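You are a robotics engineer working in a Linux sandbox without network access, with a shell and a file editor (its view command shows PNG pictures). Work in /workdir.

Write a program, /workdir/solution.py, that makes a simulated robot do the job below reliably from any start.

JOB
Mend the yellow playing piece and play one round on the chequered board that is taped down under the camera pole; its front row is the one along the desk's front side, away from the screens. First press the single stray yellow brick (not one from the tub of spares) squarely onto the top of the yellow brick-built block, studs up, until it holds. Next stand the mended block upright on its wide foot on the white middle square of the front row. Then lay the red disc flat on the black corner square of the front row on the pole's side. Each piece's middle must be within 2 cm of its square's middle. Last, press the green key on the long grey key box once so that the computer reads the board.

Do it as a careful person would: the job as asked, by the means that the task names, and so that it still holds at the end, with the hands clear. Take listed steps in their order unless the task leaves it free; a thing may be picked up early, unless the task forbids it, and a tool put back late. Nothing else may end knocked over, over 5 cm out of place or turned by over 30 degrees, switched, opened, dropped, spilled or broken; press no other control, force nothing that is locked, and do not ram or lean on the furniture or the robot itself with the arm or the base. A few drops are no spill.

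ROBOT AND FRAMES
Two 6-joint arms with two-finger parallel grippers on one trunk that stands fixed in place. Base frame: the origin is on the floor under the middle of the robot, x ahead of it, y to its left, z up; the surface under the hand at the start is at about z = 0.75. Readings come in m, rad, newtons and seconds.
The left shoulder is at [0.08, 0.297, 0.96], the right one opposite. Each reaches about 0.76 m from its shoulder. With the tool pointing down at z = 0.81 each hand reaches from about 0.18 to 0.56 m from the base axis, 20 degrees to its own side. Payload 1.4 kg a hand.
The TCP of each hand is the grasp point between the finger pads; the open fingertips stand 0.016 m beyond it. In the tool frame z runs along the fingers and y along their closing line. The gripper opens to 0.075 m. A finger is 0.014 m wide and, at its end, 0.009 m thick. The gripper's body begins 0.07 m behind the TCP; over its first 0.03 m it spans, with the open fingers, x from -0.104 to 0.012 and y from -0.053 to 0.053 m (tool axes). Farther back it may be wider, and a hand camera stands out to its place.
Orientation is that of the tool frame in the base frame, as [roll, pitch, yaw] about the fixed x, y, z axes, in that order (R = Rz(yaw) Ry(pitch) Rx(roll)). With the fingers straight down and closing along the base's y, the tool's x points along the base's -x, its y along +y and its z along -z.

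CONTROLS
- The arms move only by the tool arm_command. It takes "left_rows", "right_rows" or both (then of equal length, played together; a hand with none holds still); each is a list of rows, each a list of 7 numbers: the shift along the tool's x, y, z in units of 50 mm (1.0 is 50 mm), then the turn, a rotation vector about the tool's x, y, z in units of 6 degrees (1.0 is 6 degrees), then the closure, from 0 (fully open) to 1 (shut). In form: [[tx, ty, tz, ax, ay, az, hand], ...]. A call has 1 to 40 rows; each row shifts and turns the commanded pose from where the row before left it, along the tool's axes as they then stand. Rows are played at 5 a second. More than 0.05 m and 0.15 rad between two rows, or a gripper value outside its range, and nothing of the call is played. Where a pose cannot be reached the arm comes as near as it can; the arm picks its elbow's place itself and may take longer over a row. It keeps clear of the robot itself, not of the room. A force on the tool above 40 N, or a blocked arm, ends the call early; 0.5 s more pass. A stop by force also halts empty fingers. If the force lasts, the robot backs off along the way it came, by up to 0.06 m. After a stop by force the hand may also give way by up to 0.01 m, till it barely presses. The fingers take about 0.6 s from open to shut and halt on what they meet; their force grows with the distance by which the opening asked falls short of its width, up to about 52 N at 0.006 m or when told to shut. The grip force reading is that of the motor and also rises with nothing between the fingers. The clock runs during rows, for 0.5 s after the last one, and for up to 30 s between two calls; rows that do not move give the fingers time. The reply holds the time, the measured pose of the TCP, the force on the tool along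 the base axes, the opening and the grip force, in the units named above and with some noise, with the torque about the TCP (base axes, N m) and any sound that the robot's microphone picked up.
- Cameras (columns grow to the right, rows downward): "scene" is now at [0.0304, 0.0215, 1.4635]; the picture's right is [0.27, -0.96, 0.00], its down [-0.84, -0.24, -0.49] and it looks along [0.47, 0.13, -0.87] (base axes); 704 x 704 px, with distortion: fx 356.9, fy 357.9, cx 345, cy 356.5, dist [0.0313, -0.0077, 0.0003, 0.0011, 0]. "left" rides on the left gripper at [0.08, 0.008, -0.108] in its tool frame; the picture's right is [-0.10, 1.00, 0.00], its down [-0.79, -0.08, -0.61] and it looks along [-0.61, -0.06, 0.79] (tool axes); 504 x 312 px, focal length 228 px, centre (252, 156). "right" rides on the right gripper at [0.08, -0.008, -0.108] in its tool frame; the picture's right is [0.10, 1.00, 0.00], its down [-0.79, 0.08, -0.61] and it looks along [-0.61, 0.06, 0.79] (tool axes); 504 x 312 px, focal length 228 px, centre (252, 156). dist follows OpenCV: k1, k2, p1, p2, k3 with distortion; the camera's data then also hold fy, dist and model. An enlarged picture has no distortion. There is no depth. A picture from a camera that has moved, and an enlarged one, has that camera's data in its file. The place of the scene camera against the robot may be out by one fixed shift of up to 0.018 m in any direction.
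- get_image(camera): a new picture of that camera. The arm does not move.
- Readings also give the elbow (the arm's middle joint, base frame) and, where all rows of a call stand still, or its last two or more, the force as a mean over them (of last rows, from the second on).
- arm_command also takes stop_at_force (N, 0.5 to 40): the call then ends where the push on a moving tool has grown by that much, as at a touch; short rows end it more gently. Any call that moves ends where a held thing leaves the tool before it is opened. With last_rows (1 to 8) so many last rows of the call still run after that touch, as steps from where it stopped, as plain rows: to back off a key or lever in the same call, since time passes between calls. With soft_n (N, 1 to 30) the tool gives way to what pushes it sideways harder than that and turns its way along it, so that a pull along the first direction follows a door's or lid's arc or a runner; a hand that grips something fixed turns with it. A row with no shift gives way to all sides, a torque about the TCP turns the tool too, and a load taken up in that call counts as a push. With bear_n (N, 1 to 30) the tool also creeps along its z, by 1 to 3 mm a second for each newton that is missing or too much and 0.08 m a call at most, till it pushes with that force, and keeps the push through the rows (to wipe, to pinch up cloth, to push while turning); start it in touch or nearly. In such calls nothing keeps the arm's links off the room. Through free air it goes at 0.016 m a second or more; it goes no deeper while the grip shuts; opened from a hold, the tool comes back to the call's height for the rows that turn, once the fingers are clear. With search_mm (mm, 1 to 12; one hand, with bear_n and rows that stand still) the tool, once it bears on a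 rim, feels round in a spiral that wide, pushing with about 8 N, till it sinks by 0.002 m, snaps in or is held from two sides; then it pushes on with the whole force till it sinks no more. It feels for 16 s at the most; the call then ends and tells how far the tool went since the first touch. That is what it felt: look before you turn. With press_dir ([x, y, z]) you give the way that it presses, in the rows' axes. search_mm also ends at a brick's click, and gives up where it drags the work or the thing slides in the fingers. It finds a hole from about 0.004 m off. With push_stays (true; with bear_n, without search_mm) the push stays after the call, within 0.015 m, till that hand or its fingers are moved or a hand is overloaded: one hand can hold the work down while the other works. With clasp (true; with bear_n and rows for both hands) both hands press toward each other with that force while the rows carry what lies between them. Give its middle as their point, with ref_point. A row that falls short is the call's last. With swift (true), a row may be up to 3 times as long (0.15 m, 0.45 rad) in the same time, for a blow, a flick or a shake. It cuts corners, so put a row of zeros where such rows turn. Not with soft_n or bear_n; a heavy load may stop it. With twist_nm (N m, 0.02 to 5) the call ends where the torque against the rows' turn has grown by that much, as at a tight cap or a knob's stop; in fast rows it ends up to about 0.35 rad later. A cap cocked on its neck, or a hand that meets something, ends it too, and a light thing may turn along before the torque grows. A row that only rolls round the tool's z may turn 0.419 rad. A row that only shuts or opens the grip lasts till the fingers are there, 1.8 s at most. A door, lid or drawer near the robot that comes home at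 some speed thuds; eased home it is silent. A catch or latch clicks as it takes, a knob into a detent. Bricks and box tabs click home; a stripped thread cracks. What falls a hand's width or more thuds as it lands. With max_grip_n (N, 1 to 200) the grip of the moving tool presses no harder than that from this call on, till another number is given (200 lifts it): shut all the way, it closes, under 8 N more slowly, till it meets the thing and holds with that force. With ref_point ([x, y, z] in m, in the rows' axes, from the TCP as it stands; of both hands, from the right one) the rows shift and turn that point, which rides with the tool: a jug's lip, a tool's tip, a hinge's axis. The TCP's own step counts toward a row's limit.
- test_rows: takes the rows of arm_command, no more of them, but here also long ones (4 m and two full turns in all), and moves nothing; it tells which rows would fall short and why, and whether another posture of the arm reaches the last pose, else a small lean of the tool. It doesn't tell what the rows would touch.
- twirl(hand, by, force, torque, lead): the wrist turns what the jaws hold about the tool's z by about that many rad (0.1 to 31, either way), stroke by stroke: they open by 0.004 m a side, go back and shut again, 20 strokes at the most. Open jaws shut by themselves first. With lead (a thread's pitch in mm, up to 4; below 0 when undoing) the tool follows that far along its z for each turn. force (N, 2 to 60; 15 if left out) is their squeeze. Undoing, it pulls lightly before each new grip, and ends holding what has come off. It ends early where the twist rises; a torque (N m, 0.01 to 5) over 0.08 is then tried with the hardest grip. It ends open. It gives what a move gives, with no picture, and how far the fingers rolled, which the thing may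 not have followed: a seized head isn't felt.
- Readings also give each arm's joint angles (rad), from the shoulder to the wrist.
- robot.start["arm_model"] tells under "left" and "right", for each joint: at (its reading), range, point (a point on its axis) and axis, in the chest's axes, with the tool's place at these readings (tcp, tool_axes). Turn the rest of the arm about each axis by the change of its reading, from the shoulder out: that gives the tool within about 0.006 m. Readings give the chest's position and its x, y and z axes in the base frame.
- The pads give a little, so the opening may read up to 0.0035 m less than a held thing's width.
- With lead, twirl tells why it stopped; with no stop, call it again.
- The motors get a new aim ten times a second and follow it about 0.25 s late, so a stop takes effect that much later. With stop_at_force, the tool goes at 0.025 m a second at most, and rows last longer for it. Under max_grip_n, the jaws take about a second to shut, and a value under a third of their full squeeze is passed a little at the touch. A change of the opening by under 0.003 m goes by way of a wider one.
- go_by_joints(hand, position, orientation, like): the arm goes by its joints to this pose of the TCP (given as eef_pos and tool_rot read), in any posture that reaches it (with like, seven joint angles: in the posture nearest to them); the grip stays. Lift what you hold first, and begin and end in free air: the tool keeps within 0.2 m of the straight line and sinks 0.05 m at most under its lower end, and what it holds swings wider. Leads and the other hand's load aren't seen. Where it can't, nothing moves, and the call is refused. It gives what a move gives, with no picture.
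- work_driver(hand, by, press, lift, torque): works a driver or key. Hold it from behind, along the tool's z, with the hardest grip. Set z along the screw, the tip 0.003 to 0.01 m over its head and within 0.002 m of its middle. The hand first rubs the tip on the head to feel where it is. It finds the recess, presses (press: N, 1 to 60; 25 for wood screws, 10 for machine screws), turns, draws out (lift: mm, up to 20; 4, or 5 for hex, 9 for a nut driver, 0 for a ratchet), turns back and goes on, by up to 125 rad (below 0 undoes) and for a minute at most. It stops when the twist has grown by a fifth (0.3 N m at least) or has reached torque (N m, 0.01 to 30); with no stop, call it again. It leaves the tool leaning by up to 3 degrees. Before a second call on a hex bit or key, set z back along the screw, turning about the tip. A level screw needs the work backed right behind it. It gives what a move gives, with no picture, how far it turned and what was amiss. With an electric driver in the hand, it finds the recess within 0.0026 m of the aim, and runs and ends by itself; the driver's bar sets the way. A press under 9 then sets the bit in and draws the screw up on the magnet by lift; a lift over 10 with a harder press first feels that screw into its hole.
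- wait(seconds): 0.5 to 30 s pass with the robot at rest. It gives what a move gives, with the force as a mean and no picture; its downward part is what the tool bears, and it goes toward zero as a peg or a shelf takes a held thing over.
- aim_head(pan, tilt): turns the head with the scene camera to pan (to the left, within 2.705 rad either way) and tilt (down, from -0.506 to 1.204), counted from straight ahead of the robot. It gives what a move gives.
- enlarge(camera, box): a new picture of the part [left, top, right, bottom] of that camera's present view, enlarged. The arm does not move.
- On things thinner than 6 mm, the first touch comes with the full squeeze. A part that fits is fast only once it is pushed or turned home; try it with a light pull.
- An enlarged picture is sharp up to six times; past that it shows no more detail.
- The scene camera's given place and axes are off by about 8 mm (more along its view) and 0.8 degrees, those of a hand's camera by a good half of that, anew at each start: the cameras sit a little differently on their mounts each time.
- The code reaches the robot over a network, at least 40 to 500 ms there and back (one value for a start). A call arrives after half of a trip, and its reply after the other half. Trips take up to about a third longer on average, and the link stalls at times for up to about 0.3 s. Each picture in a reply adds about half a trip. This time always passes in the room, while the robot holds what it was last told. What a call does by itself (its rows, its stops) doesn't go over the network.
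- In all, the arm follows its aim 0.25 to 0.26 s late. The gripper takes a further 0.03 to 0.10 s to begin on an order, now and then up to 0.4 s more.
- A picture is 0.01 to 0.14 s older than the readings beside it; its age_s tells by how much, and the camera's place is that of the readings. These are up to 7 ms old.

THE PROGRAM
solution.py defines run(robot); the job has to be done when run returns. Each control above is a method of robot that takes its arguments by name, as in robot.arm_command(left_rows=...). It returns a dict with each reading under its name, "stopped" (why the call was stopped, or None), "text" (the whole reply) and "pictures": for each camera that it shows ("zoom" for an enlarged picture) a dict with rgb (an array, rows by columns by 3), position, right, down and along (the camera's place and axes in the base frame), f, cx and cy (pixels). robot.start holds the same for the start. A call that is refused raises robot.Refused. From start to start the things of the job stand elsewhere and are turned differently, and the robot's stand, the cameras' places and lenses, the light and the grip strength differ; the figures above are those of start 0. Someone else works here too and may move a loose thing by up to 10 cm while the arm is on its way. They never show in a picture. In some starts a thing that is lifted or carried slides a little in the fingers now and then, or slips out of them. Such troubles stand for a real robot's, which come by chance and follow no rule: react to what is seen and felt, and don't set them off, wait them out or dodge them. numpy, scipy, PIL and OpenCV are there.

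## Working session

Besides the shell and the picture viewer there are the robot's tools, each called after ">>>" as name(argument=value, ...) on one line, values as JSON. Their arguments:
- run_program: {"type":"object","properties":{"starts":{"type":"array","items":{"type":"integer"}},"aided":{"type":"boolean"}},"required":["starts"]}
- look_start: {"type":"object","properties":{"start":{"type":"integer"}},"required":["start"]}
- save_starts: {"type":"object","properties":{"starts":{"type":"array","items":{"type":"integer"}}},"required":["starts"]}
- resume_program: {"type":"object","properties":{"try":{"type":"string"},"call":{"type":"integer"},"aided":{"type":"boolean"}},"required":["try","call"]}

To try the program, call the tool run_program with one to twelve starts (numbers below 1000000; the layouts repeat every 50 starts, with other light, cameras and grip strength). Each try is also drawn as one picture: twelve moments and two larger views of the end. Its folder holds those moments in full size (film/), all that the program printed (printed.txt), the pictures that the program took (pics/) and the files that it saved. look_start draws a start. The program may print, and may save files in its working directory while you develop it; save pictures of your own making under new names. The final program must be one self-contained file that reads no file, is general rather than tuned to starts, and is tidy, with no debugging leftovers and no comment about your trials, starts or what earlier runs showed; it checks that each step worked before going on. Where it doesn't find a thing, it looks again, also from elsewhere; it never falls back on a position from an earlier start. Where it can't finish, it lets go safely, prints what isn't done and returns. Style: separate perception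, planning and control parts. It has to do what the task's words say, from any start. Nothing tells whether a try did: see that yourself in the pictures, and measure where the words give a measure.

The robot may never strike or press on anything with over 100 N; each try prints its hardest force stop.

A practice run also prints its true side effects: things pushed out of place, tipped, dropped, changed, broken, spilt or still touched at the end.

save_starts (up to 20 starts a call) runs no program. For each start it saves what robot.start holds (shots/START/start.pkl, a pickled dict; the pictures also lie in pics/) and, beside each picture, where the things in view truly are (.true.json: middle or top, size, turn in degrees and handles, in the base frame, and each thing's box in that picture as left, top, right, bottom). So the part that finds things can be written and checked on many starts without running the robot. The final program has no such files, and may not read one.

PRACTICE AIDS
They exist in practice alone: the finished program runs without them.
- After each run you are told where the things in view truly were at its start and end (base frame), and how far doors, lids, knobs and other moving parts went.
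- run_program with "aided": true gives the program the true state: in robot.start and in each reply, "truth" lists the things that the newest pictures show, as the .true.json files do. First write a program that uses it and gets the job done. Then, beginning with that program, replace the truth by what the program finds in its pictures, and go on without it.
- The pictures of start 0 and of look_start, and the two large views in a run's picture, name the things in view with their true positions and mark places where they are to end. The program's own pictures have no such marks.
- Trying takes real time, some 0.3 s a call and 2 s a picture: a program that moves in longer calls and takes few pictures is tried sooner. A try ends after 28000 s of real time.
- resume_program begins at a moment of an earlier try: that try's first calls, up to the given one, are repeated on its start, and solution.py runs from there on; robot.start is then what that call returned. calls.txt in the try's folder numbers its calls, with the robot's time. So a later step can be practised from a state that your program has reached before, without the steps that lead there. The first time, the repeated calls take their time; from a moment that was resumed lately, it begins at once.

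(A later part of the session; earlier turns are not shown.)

>>> run_program(starts=[1,5,9,13,17,21,24,29,33,36,42,46])

```text
start 1: the program ran to its end; ended at 589 s after 337 calls; force stops 0; side effects: none; picture: runs/061_start1/film.png
truly, at the start (base frame, m): middle brick middle [0.368, 0.158, 0.774], turned -154.0 degrees; block middle [0.365, 0.165, 0.755], turned -154.0 degrees; front centre square top [0.479, 0.163, 0.753], turned -90.0 degrees; disc middle [0.221, -0.052, 0.753], turned -60.0 degrees; front right square top [0.479, 0.105, 0.753], turned -90.0 degrees; read key middle [0.499, -0.144, 0.782], slid to -0.0 (shut 0.0, open 0.002); top brick middle [0.27, 0.23, 0.755], turned -90.0 degrees; lower brick middle [0.368, 0.158, 0.764], turned -154.0 degrees; foot brick middle [0.372, 0.151, 0.755], turned -154.0 degrees; white wire middle [0.5, 0.5, 0.754]; red wire middle [0.539, 0.518, 0.754]; new key middle [0.499, -0.212, 0.781], slid to -0.0 (shut 0.0, open 0.002); blue data plug middle [0.619, 0.459, 0.758], turned -62.0 degrees; camera shutter middle [0.523, 0.141, 1.225], slid to 0.022 (shut 0.0, open 0.022); key box middle [0.495, -0.22, 0.765], turned -90.0 degrees; save key middle [0.499, -0.246, 0.781], slid to -0.0 (shut 0.0, open 0.002)
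truly, at the end (base frame, m): middle brick middle [0.475, 0.165, 0.777], turned -105.0 degrees; block middle [0.467, 0.167, 0.758], turned -105.0 degrees; front centre square top [0.479, 0.163, 0.753], turned -90.0 degrees; disc middle [0.477, 0.103, 0.756], turned -114.0 degrees; front right square top [0.479, 0.105, 0.753], turned -90.0 degrees; read key middle [0.499, -0.144, 0.782], slid to -0.0 (shut 0.0, open 0.002); level dial middle [0.497, -0.29, 0.788], turned to 0.0 degrees (shut 0.0, open 70.0); save key middle [0.499, -0.246, 0.781], slid to -0.0 (shut 0.0, open 0.002); white wire middle [0.5, 0.5, 0.754]; piece tray middle [0.525, -0.435, 0.761], turned -90.0 degrees; new key middle [0.499, -0.212, 0.781], slid to -0.0 (shut 0.0, open 0.002); key box middle [0.495, -0.22, 0.765], turned -90.0 degrees; top brick middle [0.475, 0.165, 0.787], turned 75.0 degrees; lower brick middle [0.475, 0.165, 0.768], turned -105.0 degrees; hint key middle [0.499, -0.178, 0.781], slid to -0.0 (shut 0.0, open 0.002); foot brick middle [0.483, 0.163, 0.758], turned -105.0 degrees
truly, parts that move: read key slides from 0 (shut) to 2 (open) mm: -0 at the start, -0 to 1.5 on the way, -0 at the end; new key slides from 0 (shut) to 2 (open) mm: -0 at the start, -0 to -0 on the way, -0 at the end; camera shutter slides from 0 (shut) to 22 (open) mm: 22 at the start, 22 to 22 on the way, 22 at the end; save key slides from 0 (shut) to 2 (open) mm: -0 at the start, -0 to -0 on the way, -0 at the end; level dial turns from 0 (shut) to 70 (open) degrees: 0 at the start, 0 to 0 on the way, 0 at the end; hint key slides from 0 (shut) to 2 (open) mm: -0 at the start, -0 to -0 on the way, -0 at the end; upright monitor power key slides from 0 (shut) to 2 (open) mm: -0 at the start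, -0 to -0 on the way, -0 at the end; brighter key slides from 0 (shut) to 2 (open) mm: -0 at the start, -0 to -0 on the way, -0 at the end
SCENARIO hang@1
t85 press<press_home snap 
INJECT hang
Setback: injected
t445 descend<run_in  stopped in row 8 (left hand): the held thing left the tool; the commanded pose i
Setback: stopped in row 8 (left hand): the held thing left the tool; the commanded pose is now the measured one
t571 sink<tap click 
All steps are done.

start 5: the program ran to its end; ended at 353 s after 243 calls; force stops 0; side effects: none; picture: runs/061_start5/film.png
truly, at the start (base frame, m): middle brick middle [0.449, 0.004, 0.774], turned -139.0 degrees; block middle [0.444, 0.01, 0.755], turned -139.0 degrees; front centre square top [0.579, 0.113, 0.753], turned -90.0 degrees; disc middle [0.425, -0.07, 0.753], turned 62.0 degrees; front right square top [0.579, 0.055, 0.753], turned -90.0 degrees; read key middle [0.599, -0.194, 0.782], slid to -0.0 (shut 0.0, open 0.002); lower brick middle [0.449, 0.004, 0.764], turned -139.0 degrees; foot brick middle [0.454, -0.002, 0.755], turned -139.0 degrees; top brick middle [0.37, 0.18, 0.755], turned -90.0 degrees; hint key middle [0.599, -0.228, 0.781], slid to -0.0 (shut 0.0, open 0.002); key box middle [0.595, -0.27, 0.765], turned -90.0 degrees; level dial middle [0.597, -0.34, 0.788], turned to 0.0 degrees (shut 0.0, open 70.0); camera lead middle [0.759, -0.176, 1.079]; camera shutter middle [0.623, 0.091, 1.225], slid to 0.022 (shut 0.0, open 0.022)
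truly, at the end (base frame, m): middle brick middle [0.578, 0.114, 0.777], turned -105.0 degrees; block middle [0.571, 0.116, 0.758], turned -105.0 degrees; front centre square top [0.579, 0.113, 0.753], turned -90.0 degrees; disc middle [0.583, 0.056, 0.756], turned 2.0 degrees; front right square top [0.579, 0.055, 0.753], turned -90.0 degrees; read key middle [0.599, -0.194, 0.782], slid to -0.0 (shut 0.0, open 0.002); level dial middle [0.597, -0.34, 0.788], turned to 0.0 degrees (shut 0.0, open 70.0); save key middle [0.599, -0.296, 0.781], slid to -0.0 (shut 0.0, open 0.002); new key middle [0.599, -0.262, 0.781], slid to -0.0 (shut 0.0, open 0.002); key box middle [0.595, -0.27, 0.765], turned -90.0 degrees; white wire middle [0.6, 0.45, 0.754]; hint key middle [0.599, -0.228, 0.781], slid to -0.0 (shut 0.0, open 0.002); piece tray middle [0.625, -0.485, 0.761], turned -90.0 degrees; red wire middle [0.639, 0.468, 0.754]
truly, parts that move: read key slides from 0 (shut) to 2 (open) mm: -0 at the start, -0 to 1.5 on the way, -0 at the end; hint key slides from 0 (shut) to 2 (open) mm: -0 at the start, -0 to -0 on the way, -0 at the end; level dial turns from 0 (shut) to 70 (open) degrees: 0 at the start, 0 to 0 on the way, 0 at the end; camera shutter slides from 0 (shut) to 22 (open) mm: 22 at the start, 22 to 22 on the way, 22 at the end; save key slides from 0 (shut) to 2 (open) mm: -0 at the start, -0 to -0 on the way, -0 at the end; new key slides from 0 (shut) to 2 (open) mm: -0 at the start, -0 to -0 on the way, -0 at the end; upright monitor power key slides from 0 (shut) to 2 (open) mm: -0 at the start, -0 to -0 on the way, -0 at the end
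SCENARIO loose@5
INJECT loose
Setback: injected
t134 press<press_home snap 
t337 sink<tap click 
All steps are done.

start 9: the program ran to its end; ended at 412 s after 249 calls; force stops 0; side effects: none; picture: runs/061_start9/film.png
truly, at the start (base frame, m): middle brick middle [0.276, -0.055, 0.774], turned -140.0 degrees; block middle [0.271, -0.049, 0.755], turned -140.0 degrees; front centre square top [0.529, 0.063, 0.753], turned -90.0 degrees; disc middle [0.291, -0.302, 0.753], turned -56.0 degrees; front right square top [0.529, 0.005, 0.753], turned -90.0 degrees; read key middle [0.549, -0.244, 0.782], slid to -0.0 (shut 0.0, open 0.002); top brick middle [0.32, 0.13, 0.755], turned -90.0 degrees; lower brick middle [0.276, -0.055, 0.764], turned -140.0 degrees; foot brick middle [0.281, -0.061, 0.755], turned -140.0 degrees; hint key middle [0.549, -0.278, 0.781], slid to -0.0 (shut 0.0, open 0.002); new key middle [0.549, -0.312, 0.781], slid to -0.0 (shut 0.0, open 0.002); key box middle [0.545, -0.32, 0.765], turned -90.0 degrees; save key middle [0.549, -0.346, 0.781], slid to -0.0 (shut 0.0, open 0.002); level dial middle [0.547, -0.39, 0.788], turned to 0.0 degrees (shut 0.0, open 70.0); camera shutter middle [0.573, 0.041, 1.225], slid to 0.022 (shut 0.0, open 0.022); camera lead middle [0.709, -0.226, 1.079]
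truly, at the end (base frame, m): middle brick middle [0.531, 0.064, 0.777], turned -30.0 degrees; block middle [0.527, 0.057, 0.758], turned -30.0 degrees; front centre square top [0.529, 0.063, 0.753], turned -90.0 degrees; disc middle [0.53, 0.003, 0.756], turned 66.0 degrees; front right square top [0.529, 0.005, 0.753], turned -90.0 degrees; read key middle [0.549, -0.244, 0.782], slid to -0.0 (shut 0.0, open 0.002); level dial middle [0.547, -0.39, 0.788], turned to 0.0 degrees (shut 0.0, open 70.0); save key middle [0.549, -0.346, 0.781], slid to -0.0 (shut 0.0, open 0.002); new key middle [0.549, -0.312, 0.781], slid to -0.0 (shut 0.0, open 0.002); key box middle [0.545, -0.32, 0.765], turned -90.0 degrees; hint key middle [0.549, -0.278, 0.781], slid to -0.0 (shut 0.0, open 0.002); white wire middle [0.55, 0.4, 0.754]; red wire middle [0.589, 0.418, 0.754]; piece tray middle [0.575, -0.535, 0.761], turned -90.0 degrees; computer mouse middle [0.52, 0.635, 0.769], turned -82.0 degrees
truly, parts that move: read key slides from 0 (shut) to 2 (open) mm: -0 at the start, -0 to 1.5 on the way, -0 at the end; hint key slides from 0 (shut) to 2 (open) mm: -0 at the start, -0 to -0 on the way, -0 at the end; new key slides from 0 (shut) to 2 (open) mm: -0 at the start, -0 to -0 on the way, -0 at the end; save key slides from 0 (shut) to 2 (open) mm: -0 at the start, -0 to -0 on the way, -0 at the end; level dial turns from 0 (shut) to 70 (open) degrees: 0 at the start, 0 to 0 on the way, 0 at the end; camera shutter slides from 0 (shut) to 22 (open) mm: 22 at the start, 22 to 22 on the way, 22 at the end; wide monitor power key slides from 0 (shut) to 2 (open) mm: -0 at the start, -0 to -0 on the way, -0 at the end
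SCENARIO slipbr50@9
INJECT slipbr50
t56 travel<carry_over  injected slip
Setback: injected slip
t164 press<press_home snap 
t394 sink<tap click 
All steps are done.

start 13: the program ran to its end; ended at 429 s after 276 calls; force stops 0; side effects: none; picture: runs/061_start13/film.png
truly, at the start (base frame, m): middle brick middle [0.227, 0.104, 0.774], turned -56.0 degrees; block middle [0.22, 0.099, 0.755], turned -56.0 degrees; front centre square top [0.529, 0.063, 0.753], turned -90.0 degrees; disc middle [0.219, -0.104, 0.753], turned 74.0 degrees; front right square top [0.529, 0.005, 0.753], turned -90.0 degrees; read key middle [0.549, -0.244, 0.782], slid to -0.0 (shut 0.0, open 0.002); top brick middle [0.32, 0.13, 0.755], turned -90.0 degrees; lower brick middle [0.227, 0.104, 0.764], turned -56.0 degrees; foot brick middle [0.234, 0.108, 0.755], turned -56.0 degrees; hint key middle [0.549, -0.278, 0.781], slid to -0.0 (shut 0.0, open 0.002); new key middle [0.549, -0.312, 0.781], slid to -0.0 (shut 0.0, open 0.002); camera shutter middle [0.573, 0.041, 1.225], slid to 0.022 (shut 0.0, open 0.022); key box middle [0.545, -0.32, 0.765], turned -90.0 degrees; save key middle [0.549, -0.346, 0.781], slid to -0.0 (shut 0.0, open 0.002); level dial middle [0.547, -0.39, 0.788], turned to 0.0 degrees (shut 0.0, open 70.0); white wire middle [0.55, 0.4, 0.754]
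truly, at the end (base frame, m): middle brick middle [0.528, 0.065, 0.777], turned 150.0 degrees; block middle [0.532, 0.072, 0.758], turned 150.0 degrees; front centre square top [0.529, 0.063, 0.753], turned -90.0 degrees; disc middle [0.53, 0.004, 0.756], turned 24.0 degrees; front right square top [0.529, 0.005, 0.753], turned -90.0 degrees; read key middle [0.549, -0.244, 0.782], slid to -0.0 (shut 0.0, open 0.002); level dial middle [0.547, -0.39, 0.788], turned to 0.0 degrees (shut 0.0, open 70.0); save key middle [0.549, -0.346, 0.781], slid to -0.0 (shut 0.0, open 0.002); new key middle [0.549, -0.312, 0.781], slid to -0.0 (shut 0.0, open 0.002); key box middle [0.545, -0.32, 0.765], turned -90.0 degrees; hint key middle [0.549, -0.278, 0.781], slid to -0.0 (shut 0.0, open 0.002); white wire middle [0.55, 0.4, 0.754]; red wire middle [0.589, 0.418, 0.754]; piece tray middle [0.575, -0.535, 0.761], turned -90.0 degrees; computer mouse middle [0.52, 0.635, 0.769], turned -82.0 degrees
truly, parts that move: read key slides from 0 (shut) to 2 (open) mm: -0 at the start, -0 to 1.5 on the way, -0 at the end; hint key slides from 0 (shut) to 2 (open) mm: -0 at the start, -0 to -0 on the way, -0 at the end; new key slides from 0 (shut) to 2 (open) mm: -0 at the start, -0 to -0 on the way, -0 at the end; camera shutter slides from 0 (shut) to 22 (open) mm: 22 at the start, 22 to 22 on the way, 22 at the end; save key slides from 0 (shut) to 2 (open) mm: -0 at the start, -0 to -0 on the way, -0 at the end; level dial turns from 0 (shut) to 70 (open) degrees: 0 at the start, 0 to 0 on the way, 0 at the end; wide monitor power key slides from 0 (shut) to 2 (open) mm: -0 at the start, -0 to -0 on the way, -0 at the end
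SCENARIO slipme50@13
t67 press<press_home snap 
INJECT slipme50
t131 travel<carry_over  injected slip
Setback: injected slip
t413 sink<tap click 
All steps are done.

start 17: the program ran to its end; ended at 452 s after 250 calls; force stops 0; side effects: none; picture: runs/061_start17/film.png
truly, at the start (base frame, m): middle brick middle [0.236, 0.126, 0.774], turned 166.0 degrees; block middle [0.238, 0.134, 0.755], turned 166.0 degrees; front centre square top [0.529, 0.113, 0.753], turned -90.0 degrees; disc middle [0.354, -0.123, 0.753], turned 170.0 degrees; front right square top [0.529, 0.055, 0.753], turned -90.0 degrees; read key middle [0.549, -0.194, 0.782], slid to -0.0 (shut 0.0, open 0.002); top brick middle [0.32, 0.18, 0.755], turned -90.0 degrees; lower brick middle [0.236, 0.126, 0.764], turned 166.0 degrees; foot brick middle [0.234, 0.118, 0.755], turned 166.0 degrees; hint key middle [0.549, -0.228, 0.781], slid to -0.0 (shut 0.0, open 0.002); new key middle [0.549, -0.262, 0.781], slid to -0.0 (shut 0.0, open 0.002); key box middle [0.545, -0.27, 0.765], turned -90.0 degrees; save key middle [0.549, -0.296, 0.781], slid to -0.0 (shut 0.0, open 0.002); camera shutter middle [0.573, 0.091, 1.225], slid to 0.022 (shut 0.0, open 0.022); level dial middle [0.547, -0.34, 0.788], turned to 0.0 degrees (shut 0.0, open 70.0); white wire middle [0.55, 0.451, 0.754]
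truly, at the end (base frame, m): middle brick middle [0.531, 0.114, 0.777], turned -105.0 degrees; block middle [0.523, 0.116, 0.758], turned -105.0 degrees; front centre square top [0.529, 0.113, 0.753], turned -90.0 degrees; disc middle [0.53, 0.047, 0.756], turned 123.0 degrees; front right square top [0.529, 0.055, 0.753], turned -90.0 degrees; read key middle [0.549, -0.194, 0.782], slid to -0.0 (shut 0.0, open 0.002); level dial middle [0.547, -0.34, 0.788], turned to 0.0 degrees (shut 0.0, open 70.0); save key middle [0.549, -0.296, 0.781], slid to -0.0 (shut 0.0, open 0.002); new key middle [0.549, -0.262, 0.781], slid to -0.0 (shut 0.0, open 0.002); key box middle [0.545, -0.27, 0.765], turned -90.0 degrees; white wire middle [0.55, 0.451, 0.754]; hint key middle [0.549, -0.228, 0.781], slid to -0.0 (shut 0.0, open 0.002); piece tray middle [0.575, -0.485, 0.761], turned -90.0 degrees; red wire middle [0.589, 0.468, 0.754]; top brick middle [0.531, 0.114, 0.787], turned 75.0 degrees; lower brick middle [0.531, 0.114, 0.768], turned -105.0 degrees
truly, parts that move: read key slides from 0 (shut) to 2 (open) mm: -0 at the start, -0 to 1.5 on the way, -0 at the end; hint key slides from 0 (shut) to 2 (open) mm: -0 at the start, -0 to -0 on the way, -0 at the end; new key slides from 0 (shut) to 2 (open) mm: -0 at the start, -0 to -0 on the way, -0 at the end; save key slides from 0 (shut) to 2 (open) mm: -0 at the start, -0 to -0 on the way, -0 at the end; camera shutter slides from 0 (shut) to 22 (open) mm: 22 at the start, 22 to 22 on the way, 22 at the end; level dial turns from 0 (shut) to 70 (open) degrees: 0 at the start, 0 to 0 on the way, 0 at the end; wide monitor power key slides from 0 (shut) to 2 (open) mm: -0 at the start, -0 to -0 on the way, -0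 at the end; upright monitor power key slides from 0 (shut) to 2 (open) mm: -0 at the start, -0 to -0 on the way, -0 at the end
SCENARIO slipdi50@17
t129 press<press_home snap 
INJECT slipdi50
t291 travel<carry_over  injected slip
Setback: injected slip
t433 sink<tap click 
All steps are done.

start 21: the program ran to its end; ended at 360 s after 231 calls; force stops 0; side effects: none; picture: runs/061_start21/film.png
truly, at the start (base frame, m): middle brick middle [0.335, 0.07, 0.774], turned -39.0 degrees; block middle [0.33, 0.064, 0.755], turned -39.0 degrees; front centre square top [0.579, 0.113, 0.753], turned -90.0 degrees; disc middle [0.285, -0.169, 0.753], turned -111.0 degrees; front right square top [0.579, 0.055, 0.753], turned -90.0 degrees; read key middle [0.599, -0.194, 0.782], slid to -0.0 (shut 0.0, open 0.002); lower brick middle [0.335, 0.07, 0.764], turned -39.0 degrees; foot brick middle [0.34, 0.076, 0.755], turned -39.0 degrees; top brick middle [0.37, 0.18, 0.755], turned -90.0 degrees; camera shutter middle [0.623, 0.091, 1.225], slid to 0.022 (shut 0.0, open 0.022); hint key middle [0.599, -0.228, 0.781], slid to -0.0 (shut 0.0, open 0.002); new key middle [0.599, -0.262, 0.781], slid to -0.0 (shut 0.0, open 0.002)
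truly, at the end (base frame, m): middle brick middle [0.58, 0.113, 0.777], turned -15.0 degrees; block middle [0.578, 0.105, 0.758], turned -15.0 degrees; front centre square top [0.579, 0.113, 0.753], turned -90.0 degrees; disc middle [0.583, 0.056, 0.756], turned -154.0 degrees; front right square top [0.579, 0.055, 0.753], turned -90.0 degrees; read key middle [0.599, -0.194, 0.782], slid to -0.0 (shut 0.0, open 0.002); level dial middle [0.597, -0.34, 0.788], turned to 0.0 degrees (shut 0.0, open 70.0); save key middle [0.599, -0.296, 0.781], slid to -0.0 (shut 0.0, open 0.002); new key middle [0.599, -0.262, 0.781], slid to -0.0 (shut 0.0, open 0.002); key box middle [0.595, -0.27, 0.765], turned -90.0 degrees; white wire middle [0.6, 0.45, 0.754]; hint key middle [0.599, -0.228, 0.781], slid to -0.0 (shut 0.0, open 0.002); piece tray middle [0.625, -0.485, 0.761], turned -90.0 degrees; red wire middle [0.639, 0.468, 0.754]
truly, parts that move: read key slides from 0 (shut) to 2 (open) mm: -0 at the start, -0 to 1.5 on the way, -0 at the end; camera shutter slides from 0 (shut) to 22 (open) mm: 22 at the start, 22 to 22 on the way, 22 at the end; hint key slides from 0 (shut) to 2 (open) mm: -0 at the start, -0 to -0 on the way, -0 at the end; new key slides from 0 (shut) to 2 (open) mm: -0 at the start, -0 to -0 on the way, -0 at the end; level dial turns from 0 (shut) to 70 (open) degrees: 0 at the start, 0 to 0 on the way, 0 at the end; save key slides from 0 (shut) to 2 (open) mm: -0 at the start, -0 to -0 on the way, -0 at the end; wide monitor power key slides from 0 (shut) to 2 (open) mm: -0 at the start, -0 to -0 on the way, -0 at the end
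SCENARIO slipme90@21
t83 press<press_home snap 
INJECT slipme90
t151 travel<carry_over  injected slip
Setback: injected slip
t344 sink<tap click 
All steps are done.

start 24: the program ran to its end; ended at 1215 s after 766 calls; force stops 0; side effects: none; picture: runs/061_start24/film.png
truly, at the start (base frame, m): middle brick middle [0.451, 0.239, 0.774], turned -158.0 degrees; block middle [0.448, 0.247, 0.755], turned -158.0 degrees; front centre square top [0.666, -0.012, 0.753], turned -135.0 degrees; disc middle [0.267, -0.077, 0.753], turned -61.0 degrees; front right square top [0.625, -0.053, 0.753], turned -135.0 degrees; read key middle [0.463, -0.242, 0.782], slid to -0.0 (shut 0.0, open 0.002); hint key middle [0.439, -0.266, 0.781], slid to -0.0 (shut 0.0, open 0.002); new key middle [0.415, -0.291, 0.781], slid to -0.0 (shut 0.0, open 0.002); save key middle [0.391, -0.315, 0.781], slid to -0.0 (shut 0.0, open 0.002); key box middle [0.407, -0.293, 0.765], turned -135.0 degrees; level dial middle [0.359, -0.344, 0.788], turned to 0.0 degrees (shut 0.0, open 70.0); lower brick middle [0.451, 0.239, 0.764], turned -158.0 degrees; camera lead middle [0.589, -0.343, 1.079]; foot brick middle [0.454, 0.232, 0.755], turned -158.0 degrees; piece tray middle [0.276, -0.467, 0.761], turned -135.0 degrees; top brick middle [0.566, 0.184, 0.755], turned -135.0 degrees
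truly, at the end (base frame, m): middle brick middle [0.67, -0.008, 0.777], turned -150.0 degrees; block middle [0.665, -0.001, 0.758], turned -150.0 degrees; front centre square top [0.666, -0.012, 0.753], turned -135.0 degrees; disc middle [0.626, -0.053, 0.756], turned -152.0 degrees; front right square top [0.625, -0.053, 0.753], turned -135.0 degrees; read key middle [0.463, -0.242, 0.782], slid to -0.0 (shut 0.0, open 0.002); level dial middle [0.359, -0.344, 0.788], turned to 0.0 degrees (shut 0.0, open 70.0); piece tray middle [0.276, -0.467, 0.761], turned -135.0 degrees; save key middle [0.391, -0.315, 0.781], slid to -0.0 (shut 0.0, open 0.002); new key middle [0.415, -0.291, 0.781], slid to -0.0 (shut 0.0, open 0.002); key box middle [0.407, -0.293, 0.765], turned -135.0 degrees; hint key middle [0.439, -0.266, 0.781], slid to -0.0 (shut 0.0, open 0.002); spare brick middle [0.424, -0.541, 0.759], turned -48.0 degrees; spare brick middle [0.439, -0.526, 0.759], turned -45.0 degrees; spare brick middle [0.455, -0.51, 0.759], turned -40.0 degrees; spare brick middle [0.471, -0.494, 0.759], turned -40.0 degrees
truly, parts that move: read key slides from 0 (shut) to 2 (open) mm: -0 at the start, -0 to 1.5 on the way, -0 at the end; hint key slides from 0 (shut) to 2 (open) mm: -0 at the start, -0 to -0 on the way, -0 at the end; new key slides from 0 (shut) to 2 (open) mm: -0 at the start, -0 to -0 on the way, -0 at the end; save key slides from 0 (shut) to 2 (open) mm: -0 at the start, -0 to -0 on the way, -0 at the end; level dial turns from 0 (shut) to 70 (open) degrees: 0 at the start, 0 to 0 on the way, 0 at the end; computer power key slides from 0 (shut) to 2 (open) mm: -0 at the start, -0 to -0 on the way, -0 at the end; camera shutter slides from 0 (shut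) to 22 (open) mm: 22 at the start, 22 to 22 on the way, 22 at the end; wide monitor power key slides from 0 (shut) to 2 (open) mm: -0 at the start, -0 to -0 on the way, -0 at the end
SCENARIO slipdi90@24
Setback: the brick does not hold
Setback: the brick does not hold
Setback: the brick does not hold
t795 press<press_home snap, pop 
Setback: the mended block is not where it was
INJECT slipdi90
t1085 travel<carry_over  injected slip
Setback: injected slip
t1199 sink<tap click 
All steps are done.

start 29: the program ran to its end; ended at 723 s after 408 calls; force stops 1, the hardest at 40 N; side effects: none; picture: runs/061_start29/film.png
truly, at the start (base frame, m): middle brick middle [0.305, 0.049, 0.774], turned -67.0 degrees; block middle [0.298, 0.046, 0.755], turned -67.0 degrees; front centre square top [0.529, 0.163, 0.753], turned -90.0 degrees; disc middle [0.365, -0.055, 0.753], turned 123.0 degrees; front right square top [0.529, 0.105, 0.753], turned -90.0 degrees; read key middle [0.549, -0.144, 0.782], slid to -0.0 (shut 0.0, open 0.002); top brick middle [0.32, 0.23, 0.755], turned -90.0 degrees; lower brick middle [0.305, 0.049, 0.764], turned -67.0 degrees; foot brick middle [0.312, 0.052, 0.755], turned -67.0 degrees; hint key middle [0.549, -0.178, 0.781], slid to -0.0 (shut 0.0, open 0.002); new key middle [0.549, -0.212, 0.781], slid to -0.0 (shut 0.0, open 0.002); key box middle [0.545, -0.22, 0.765], turned -90.0 degrees; save key middle [0.549, -0.246, 0.781], slid to -0.0 (shut 0.0, open 0.002); level dial middle [0.547, -0.29, 0.788], turned to 0.0 degrees (shut 0.0, open 70.0); camera shutter middle [0.573, 0.141, 1.225], slid to 0.022 (shut 0.0, open 0.022); white wire middle [0.55, 0.5, 0.754]
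truly, at the end (base frame, m): middle brick middle [0.524, 0.17, 0.777], turned 149.0 degrees; block middle [0.528, 0.177, 0.758], turned 149.0 degrees; front centre square top [0.529, 0.163, 0.753], turned -90.0 degrees; disc middle [0.526, 0.099, 0.756], turned 114.0 degrees; front right square top [0.529, 0.105, 0.753], turned -90.0 degrees; read key middle [0.549, -0.144, 0.782], slid to -0.0 (shut 0.0, open 0.002); level dial middle [0.547, -0.29, 0.788], turned to 0.0 degrees (shut 0.0, open 70.0); save key middle [0.549, -0.246, 0.781], slid to -0.0 (shut 0.0, open 0.002); white wire middle [0.55, 0.5, 0.754]; new key middle [0.549, -0.212, 0.781], slid to -0.0 (shut 0.0, open 0.002); piece tray middle [0.575, -0.435, 0.761], turned -90.0 degrees; key box middle [0.545, -0.22, 0.765], turned -90.0 degrees; top brick middle [0.524, 0.17, 0.787], turned 149.0 degrees; lower brick middle [0.524, 0.17, 0.768], turned 149.0 degrees; hint key middle [0.549, -0.178, 0.781], slid to -0.0 (shut 0.0, open 0.002); foot brick middle [0.52, 0.163, 0.758], turned 149.0 degrees
truly, parts that move: read key slides from 0 (shut) to 2 (open) mm: -0 at the start, -0 to 1.5 on the way, -0 at the end; hint key slides from 0 (shut) to 2 (open) mm: -0 at the start, -0 to -0 on the way, -0 at the end; new key slides from 0 (shut) to 2 (open) mm: -0 at the start, -0 to -0 on the way, -0 at the end; save key slides from 0 (shut) to 2 (open) mm: -0 at the start, -0 to -0 on the way, -0 at the end; level dial turns from 0 (shut) to 70 (open) degrees: 0 at the start, 0 to 0 on the way, 0 at the end; camera shutter slides from 0 (shut) to 22 (open) mm: 22 at the start, 22 to 22 on the way, 22 at the end
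SCENARIO tipbr40@29
INJECT tipbr40
Setback: injected
t197 set_opening<grip  stopped in row 1 (left hand): the force on the tool passed its limit at 40 N (th
Setback: stopped in row 1 (left hand): the force on the tool passed its limit at 40 N (the readings are from after the stop); the commanded pose is now the measured one
t470 press<press_home snap 
t705 sink<tap click 
All steps are done.

start 33: the program ran to its end; ended at 636 s after 344 calls; force stops 0; side effects: none; picture: runs/061_start33/film.png
truly, at the start (base frame, m): middle brick middle [0.261, 0.193, 0.774], turned 130.0 degrees; block middle [0.267, 0.198, 0.755], turned 130.0 degrees; front centre square top [0.529, 0.163, 0.753], turned -90.0 degrees; disc middle [0.254, -0.037, 0.753], turned 12.0 degrees; front right square top [0.529, 0.105, 0.753], turned -90.0 degrees; read key middle [0.549, -0.144, 0.782], slid to -0.0 (shut 0.0, open 0.002); top brick middle [0.32, 0.23, 0.755], turned -90.0 degrees; lower brick middle [0.261, 0.193, 0.764], turned 130.0 degrees; foot brick middle [0.255, 0.188, 0.755], turned 130.0 degrees; hint key middle [0.549, -0.178, 0.781], slid to -0.0 (shut 0.0, open 0.002); new key middle [0.549, -0.212, 0.781], slid to -0.0 (shut 0.0, open 0.002); key box middle [0.545, -0.22, 0.765], turned -90.0 degrees; save key middle [0.549, -0.246, 0.781], slid to -0.0 (shut 0.0, open 0.002); level dial middle [0.547, -0.29, 0.788], turned to 0.0 degrees (shut 0.0, open 70.0); camera shutter middle [0.573, 0.141, 1.225], slid to 0.022 (shut 0.0, open 0.022); camera lead middle [0.709, -0.126, 1.079]
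truly, at the end (base frame, m): middle brick middle [0.528, 0.169, 0.777], turned -30.0 degrees; block middle [0.524, 0.162, 0.758], turned -30.0 degrees; front centre square top [0.529, 0.163, 0.753], turned -90.0 degrees; disc middle [0.526, 0.098, 0.756], turned 41.0 degrees; front right square top [0.529, 0.105, 0.753], turned -90.0 degrees; read key middle [0.549, -0.144, 0.782], slid to -0.0 (shut 0.0, open 0.002); level dial middle [0.547, -0.29, 0.788], turned to 0.0 degrees (shut 0.0, open 70.0); save key middle [0.549, -0.246, 0.781], slid to -0.0 (shut 0.0, open 0.002); new key middle [0.549, -0.212, 0.781], slid to -0.0 (shut 0.0, open 0.002); key box middle [0.545, -0.22, 0.765], turned -90.0 degrees; piece tray middle [0.575, -0.435, 0.761], turned -90.0 degrees; white wire middle [0.55, 0.501, 0.754]; top brick middle [0.528, 0.169, 0.787], turned 150.0 degrees; hint key middle [0.549, -0.178, 0.781], slid to -0.0 (shut 0.0, open 0.002); lower brick middle [0.528, 0.169, 0.768], turned -30.0 degrees; foot brick middle [0.532, 0.176, 0.758], turned -30.0 degrees
truly, parts that move: read key slides from 0 (shut) to 2 (open) mm: -0 at the start, -0 to 1.5 on the way, -0 at the end; hint key slides from 0 (shut) to 2 (open) mm: -0 at the start, -0 to -0 on the way, -0 at the end; new key slides from 0 (shut) to 2 (open) mm: -0 at the start, -0 to -0 on the way, -0 at the end; save key slides from 0 (shut) to 2 (open) mm: -0 at the start, -0 to -0 on the way, -0 at the end; level dial turns from 0 (shut) to 70 (open) degrees: 0 at the start, 0 to 0 on the way, 0 at the end; camera shutter slides from 0 (shut) to 22 (open) mm: 22 at the start, 22 to 22 on the way, 22 at the end; upright monitor power key slides from 0 (shut) to 2 (open) mm: -0 at the start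, -0 to -0 on the way, -0 at the end
SCENARIO tipme40@33
t87 press<press_home snap 
INJECT tipme40
Setback: injected
t617 sink<tap click 
All steps are done.

start 36: the program ran to its end; ended at 1745 s after 778 calls; force stops 0; side effects: none; picture: runs/061_start36/film.png
truly, at the start (base frame, m): middle brick middle [0.363, 0.143, 0.774], turned -117.0 degrees; block middle [0.356, 0.147, 0.755], turned -117.0 degrees; front centre square top [0.479, 0.163, 0.753], turned -90.0 degrees; disc middle [0.266, -0.168, 0.753], turned -67.0 degrees; front right square top [0.479, 0.105, 0.753], turned -90.0 degrees; read key middle [0.499, -0.144, 0.782], slid to -0.0 (shut 0.0, open 0.002); top brick middle [0.27, 0.23, 0.755], turned -90.0 degrees; lower brick middle [0.363, 0.143, 0.764], turned -117.0 degrees; foot brick middle [0.37, 0.139, 0.755], turned -117.0 degrees; hint key middle [0.499, -0.178, 0.781], slid to -0.0 (shut 0.0, open 0.002); new key middle [0.499, -0.212, 0.781], slid to -0.0 (shut 0.0, open 0.002); camera shutter middle [0.523, 0.141, 1.225], slid to 0.022 (shut 0.0, open 0.022); key box middle [0.495, -0.22, 0.765], turned -90.0 degrees; save key middle [0.499, -0.246, 0.781], slid to -0.0 (shut 0.0, open 0.002); white wire middle [0.5, 0.5, 0.754]; level dial middle [0.497, -0.29, 0.788], turned to 0.0 degrees (shut 0.0, open 70.0)
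truly, at the end (base frame, m): middle brick middle [0.363, 0.143, 0.774], turned -117.0 degrees; block middle [0.356, 0.147, 0.755], turned -117.0 degrees; front centre square top [0.479, 0.163, 0.753], turned -90.0 degrees; disc middle [0.266, -0.168, 0.753], turned -67.0 degrees; front right square top [0.479, 0.105, 0.753], turned -90.0 degrees; read key middle [0.499, -0.144, 0.782], slid to -0.0 (shut 0.0, open 0.002); level dial middle [0.497, -0.29, 0.788], turned to 0.0 degrees (shut 0.0, open 70.0); save key middle [0.499, -0.246, 0.781], slid to -0.0 (shut 0.0, open 0.002); top brick middle [0.358, 0.137, 0.784], turned 83.0 degrees; new key middle [0.499, -0.212, 0.781], slid to -0.0 (shut 0.0, open 0.002); lower brick middle [0.363, 0.143, 0.764], turned -117.0 degrees; piece tray middle [0.525, -0.435, 0.761], turned -90.0 degrees; key box middle [0.495, -0.22, 0.765], turned -90.0 degrees; foot brick middle [0.37, 0.139, 0.755], turned -117.0 degrees; white wire middle [0.5, 0.5, 0.754]; hint key middle [0.499, -0.178, 0.781], slid to -0.0 (shut 0.0, open 0.002)
truly, parts that move: read key slides from 0 (shut) to 2 (open) mm: -0 at the start, -0 to -0 on the way, -0 at the end; hint key slides from 0 (shut) to 2 (open) mm: -0 at the start, -0 to -0 on the way, -0 at the end; new key slides from 0 (shut) to 2 (open) mm: -0 at the start, -0 to -0 on the way, -0 at the end; camera shutter slides from 0 (shut) to 22 (open) mm: 22 at the start, 22 to 22 on the way, 22 at the end; save key slides from 0 (shut) to 2 (open) mm: -0 at the start, -0 to -0 on the way, -0 at the end; level dial turns from 0 (shut) to 70 (open) degrees: 0 at the start, 0 to 0 on the way, 0 at the end; kitchen scale tare button slides from 0 (shut) to 2 (open) mm: -0 at the start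, -0 to -0 on the way, -0 at the end
SCENARIO heap6,3,2,20@36
INJECT heap6,3,2,20
Setback: injected
Setback: not all of the pieces were found
Setback: not all of the pieces were found
Setback: not all of the pieces were found
Setback: not all of the pieces were found
Setback: not all of the pieces were found
Setback: not all of the pieces were found
Setback: not all of the pieces were found
Setback: not all of the pieces were found
Setback: not all of the pieces were found
Setback: not all of the pieces were found
Setback: not all of the pieces were found
Not done: press the brick onto the block; stand the block on its square; lay the disc on its square; press the green key

start 42: the program ran to its end; ended at 386 s after 224 calls; force stops 0; side effects: none; picture: runs/061_start42/film.png
truly, at the start (base frame, m): middle brick middle [0.406, -0.064, 0.774], turned 13.0 degrees; block middle [0.408, -0.072, 0.755], turned 13.0 degrees; front centre square top [0.579, 0.063, 0.753], turned -90.0 degrees; disc middle [0.398, -0.151, 0.753], turned 115.0 degrees; front right square top [0.579, 0.005, 0.753], turned -90.0 degrees; read key middle [0.599, -0.244, 0.782], slid to -0.0 (shut 0.0, open 0.002); top brick middle [0.37, 0.13, 0.755], turned -90.0 degrees; lower brick middle [0.406, -0.064, 0.764], turned 13.0 degrees; foot brick middle [0.404, -0.056, 0.755], turned 13.0 degrees; hint key middle [0.599, -0.278, 0.781], slid to -0.0 (shut 0.0, open 0.002); new key middle [0.599, -0.312, 0.781], slid to -0.0 (shut 0.0, open 0.002); key box middle [0.595, -0.32, 0.765], turned -90.0 degrees; save key middle [0.599, -0.346, 0.781], slid to -0.0 (shut 0.0, open 0.002); level dial middle [0.597, -0.39, 0.788], turned to 0.0 degrees (shut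 0.0, open 70.0); camera shutter middle [0.623, 0.041, 1.225], slid to 0.022 (shut 0.0, open 0.022); camera lead middle [0.759, -0.226, 1.079]
truly, at the end (base frame, m): middle brick middle [0.58, 0.063, 0.777], turned 60.0 degrees; block middle [0.587, 0.059, 0.758], turned 60.0 degrees; front centre square top [0.579, 0.063, 0.753], turned -90.0 degrees; disc middle [0.58, 0.001, 0.756], turned 67.0 degrees; front right square top [0.579, 0.005, 0.753], turned -90.0 degrees; read key middle [0.599, -0.244, 0.782], slid to -0.0 (shut 0.0, open 0.002); level dial middle [0.597, -0.39, 0.788], turned to 0.0 degrees (shut 0.0, open 70.0); save key middle [0.599, -0.346, 0.781], slid to -0.0 (shut 0.0, open 0.002); new key middle [0.599, -0.312, 0.781], slid to -0.0 (shut 0.0, open 0.002); key box middle [0.595, -0.32, 0.765], turned -90.0 degrees; white wire middle [0.6, 0.4, 0.754]; hint key middle [0.599, -0.278, 0.781], slid to -0.0 (shut 0.0, open 0.002); red wire middle [0.639, 0.418, 0.754]; computer mouse middle [0.57, 0.635, 0.769], turned -82.0 degrees
truly, parts that move: read key slides from 0 (shut) to 2 (open) mm: -0 at the start, -0 to 1.5 on the way, -0 at the end; hint key slides from 0 (shut) to 2 (open) mm: -0 at the start, -0 to -0 on the way, -0 at the end; new key slides from 0 (shut) to 2 (open) mm: -0 at the start, -0 to -0 on the way, -0 at the end; save key slides from 0 (shut) to 2 (open) mm: -0 at the start, -0 to -0 on the way, -0 at the end; level dial turns from 0 (shut) to 70 (open) degrees: 0 at the start, 0 to 0 on the way, 0 at the end; camera shutter slides from 0 (shut) to 22 (open) mm: 22 at the start, 22 to 22 on the way, 22 at the end; upright monitor power key slides from 0 (shut) to 2 (open) mm: -0 at the start, -0 to -0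 on the way, -0 at the end; wide monitor power key slides from 0 (shut) to 2 (open) mm: -0 at the start, -0 to -0 on the way, -0 at the end
SCENARIO slipbr90@42
INJECT slipbr90
t58 travel<carry_over  injected slip
Setback: injected slip
t130 press<press_home snap 
t366 sink<tap click 
All steps are done.

start 46: the program ran to its end; ended at 378 s after 237 calls; force stops 0; side effects: none; picture: runs/061_start46/film.png
truly, at the start (base frame, m): middle brick middle [0.303, 0.065, 0.774], turned 63.0 degrees; block middle [0.31, 0.061, 0.755], turned 63.0 degrees; front centre square top [0.529, 0.113, 0.753], turned -90.0 degrees; disc middle [0.373, -0.172, 0.753], turned -29.0 degrees; front right square top [0.529, 0.055, 0.753], turned -90.0 degrees; read key middle [0.549, -0.194, 0.782], slid to -0.0 (shut 0.0, open 0.002); lower brick middle [0.303, 0.065, 0.764], turned 63.0 degrees; foot brick middle [0.296, 0.069, 0.755], turned 63.0 degrees; top brick middle [0.32, 0.18, 0.755], turned -90.0 degrees; hint key middle [0.549, -0.228, 0.781], slid to -0.0 (shut 0.0, open 0.002); new key middle [0.549, -0.262, 0.781], slid to -0.0 (shut 0.0, open 0.002); key box middle [0.545, -0.27, 0.765], turned -90.0 degrees; save key middle [0.549, -0.296, 0.781], slid to -0.0 (shut 0.0, open 0.002); level dial middle [0.547, -0.34, 0.788], turned to 0.0 degrees (shut 0.0, open 70.0); camera lead middle [0.709, -0.176, 1.079]; camera shutter middle [0.573, 0.091, 1.225], slid to 0.022 (shut 0.0, open 0.022)
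truly, at the end (base frame, m): middle brick middle [0.531, 0.114, 0.777], turned 76.0 degrees; block middle [0.539, 0.112, 0.758], turned 76.0 degrees; front centre square top [0.529, 0.113, 0.753], turned -90.0 degrees; disc middle [0.533, 0.052, 0.756], turned 63.0 degrees; front right square top [0.529, 0.055, 0.753], turned -90.0 degrees; read key middle [0.549, -0.194, 0.782], slid to -0.0 (shut 0.0, open 0.002); level dial middle [0.547, -0.34, 0.788], turned to 0.0 degrees (shut 0.0, open 70.0); save key middle [0.549, -0.296, 0.781], slid to -0.0 (shut 0.0, open 0.002); new key middle [0.549, -0.262, 0.781], slid to -0.0 (shut 0.0, open 0.002); key box middle [0.545, -0.27, 0.765], turned -90.0 degrees; white wire middle [0.55, 0.45, 0.754]; hint key middle [0.549, -0.228, 0.781], slid to -0.0 (shut 0.0, open 0.002); piece tray middle [0.575, -0.485, 0.761], turned -90.0 degrees; red wire middle [0.589, 0.468, 0.754]; top brick middle [0.531, 0.114, 0.787], turned -104.0 degrees; foot brick middle [0.523, 0.116, 0.758], turned 76.0 degrees
truly, parts that move: read key slides from 0 (shut) to 2 (open) mm: -0 at the start, -0 to 1.5 on the way, -0 at the end; hint key slides from 0 (shut) to 2 (open) mm: -0 at the start, -0 to -0 on the way, -0 at the end; new key slides from 0 (shut) to 2 (open) mm: -0 at the start, -0 to -0 on the way, -0 at the end; save key slides from 0 (shut) to 2 (open) mm: -0 at the start, -0 to -0 on the way, -0 at the end; level dial turns from 0 (shut) to 70 (open) degrees: 0 at the start, 0 to 0 on the way, 0 at the end; camera shutter slides from 0 (shut) to 22 (open) mm: 22 at the start, 22 to 22 on the way, 22 at the end
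SCENARIO slipme20@46
t94 press<press_home snap 
INJECT slipme20
t162 travel<carry_over  injected slip
Setback: injected slip
t362 sink<tap click 
All steps are done.
```

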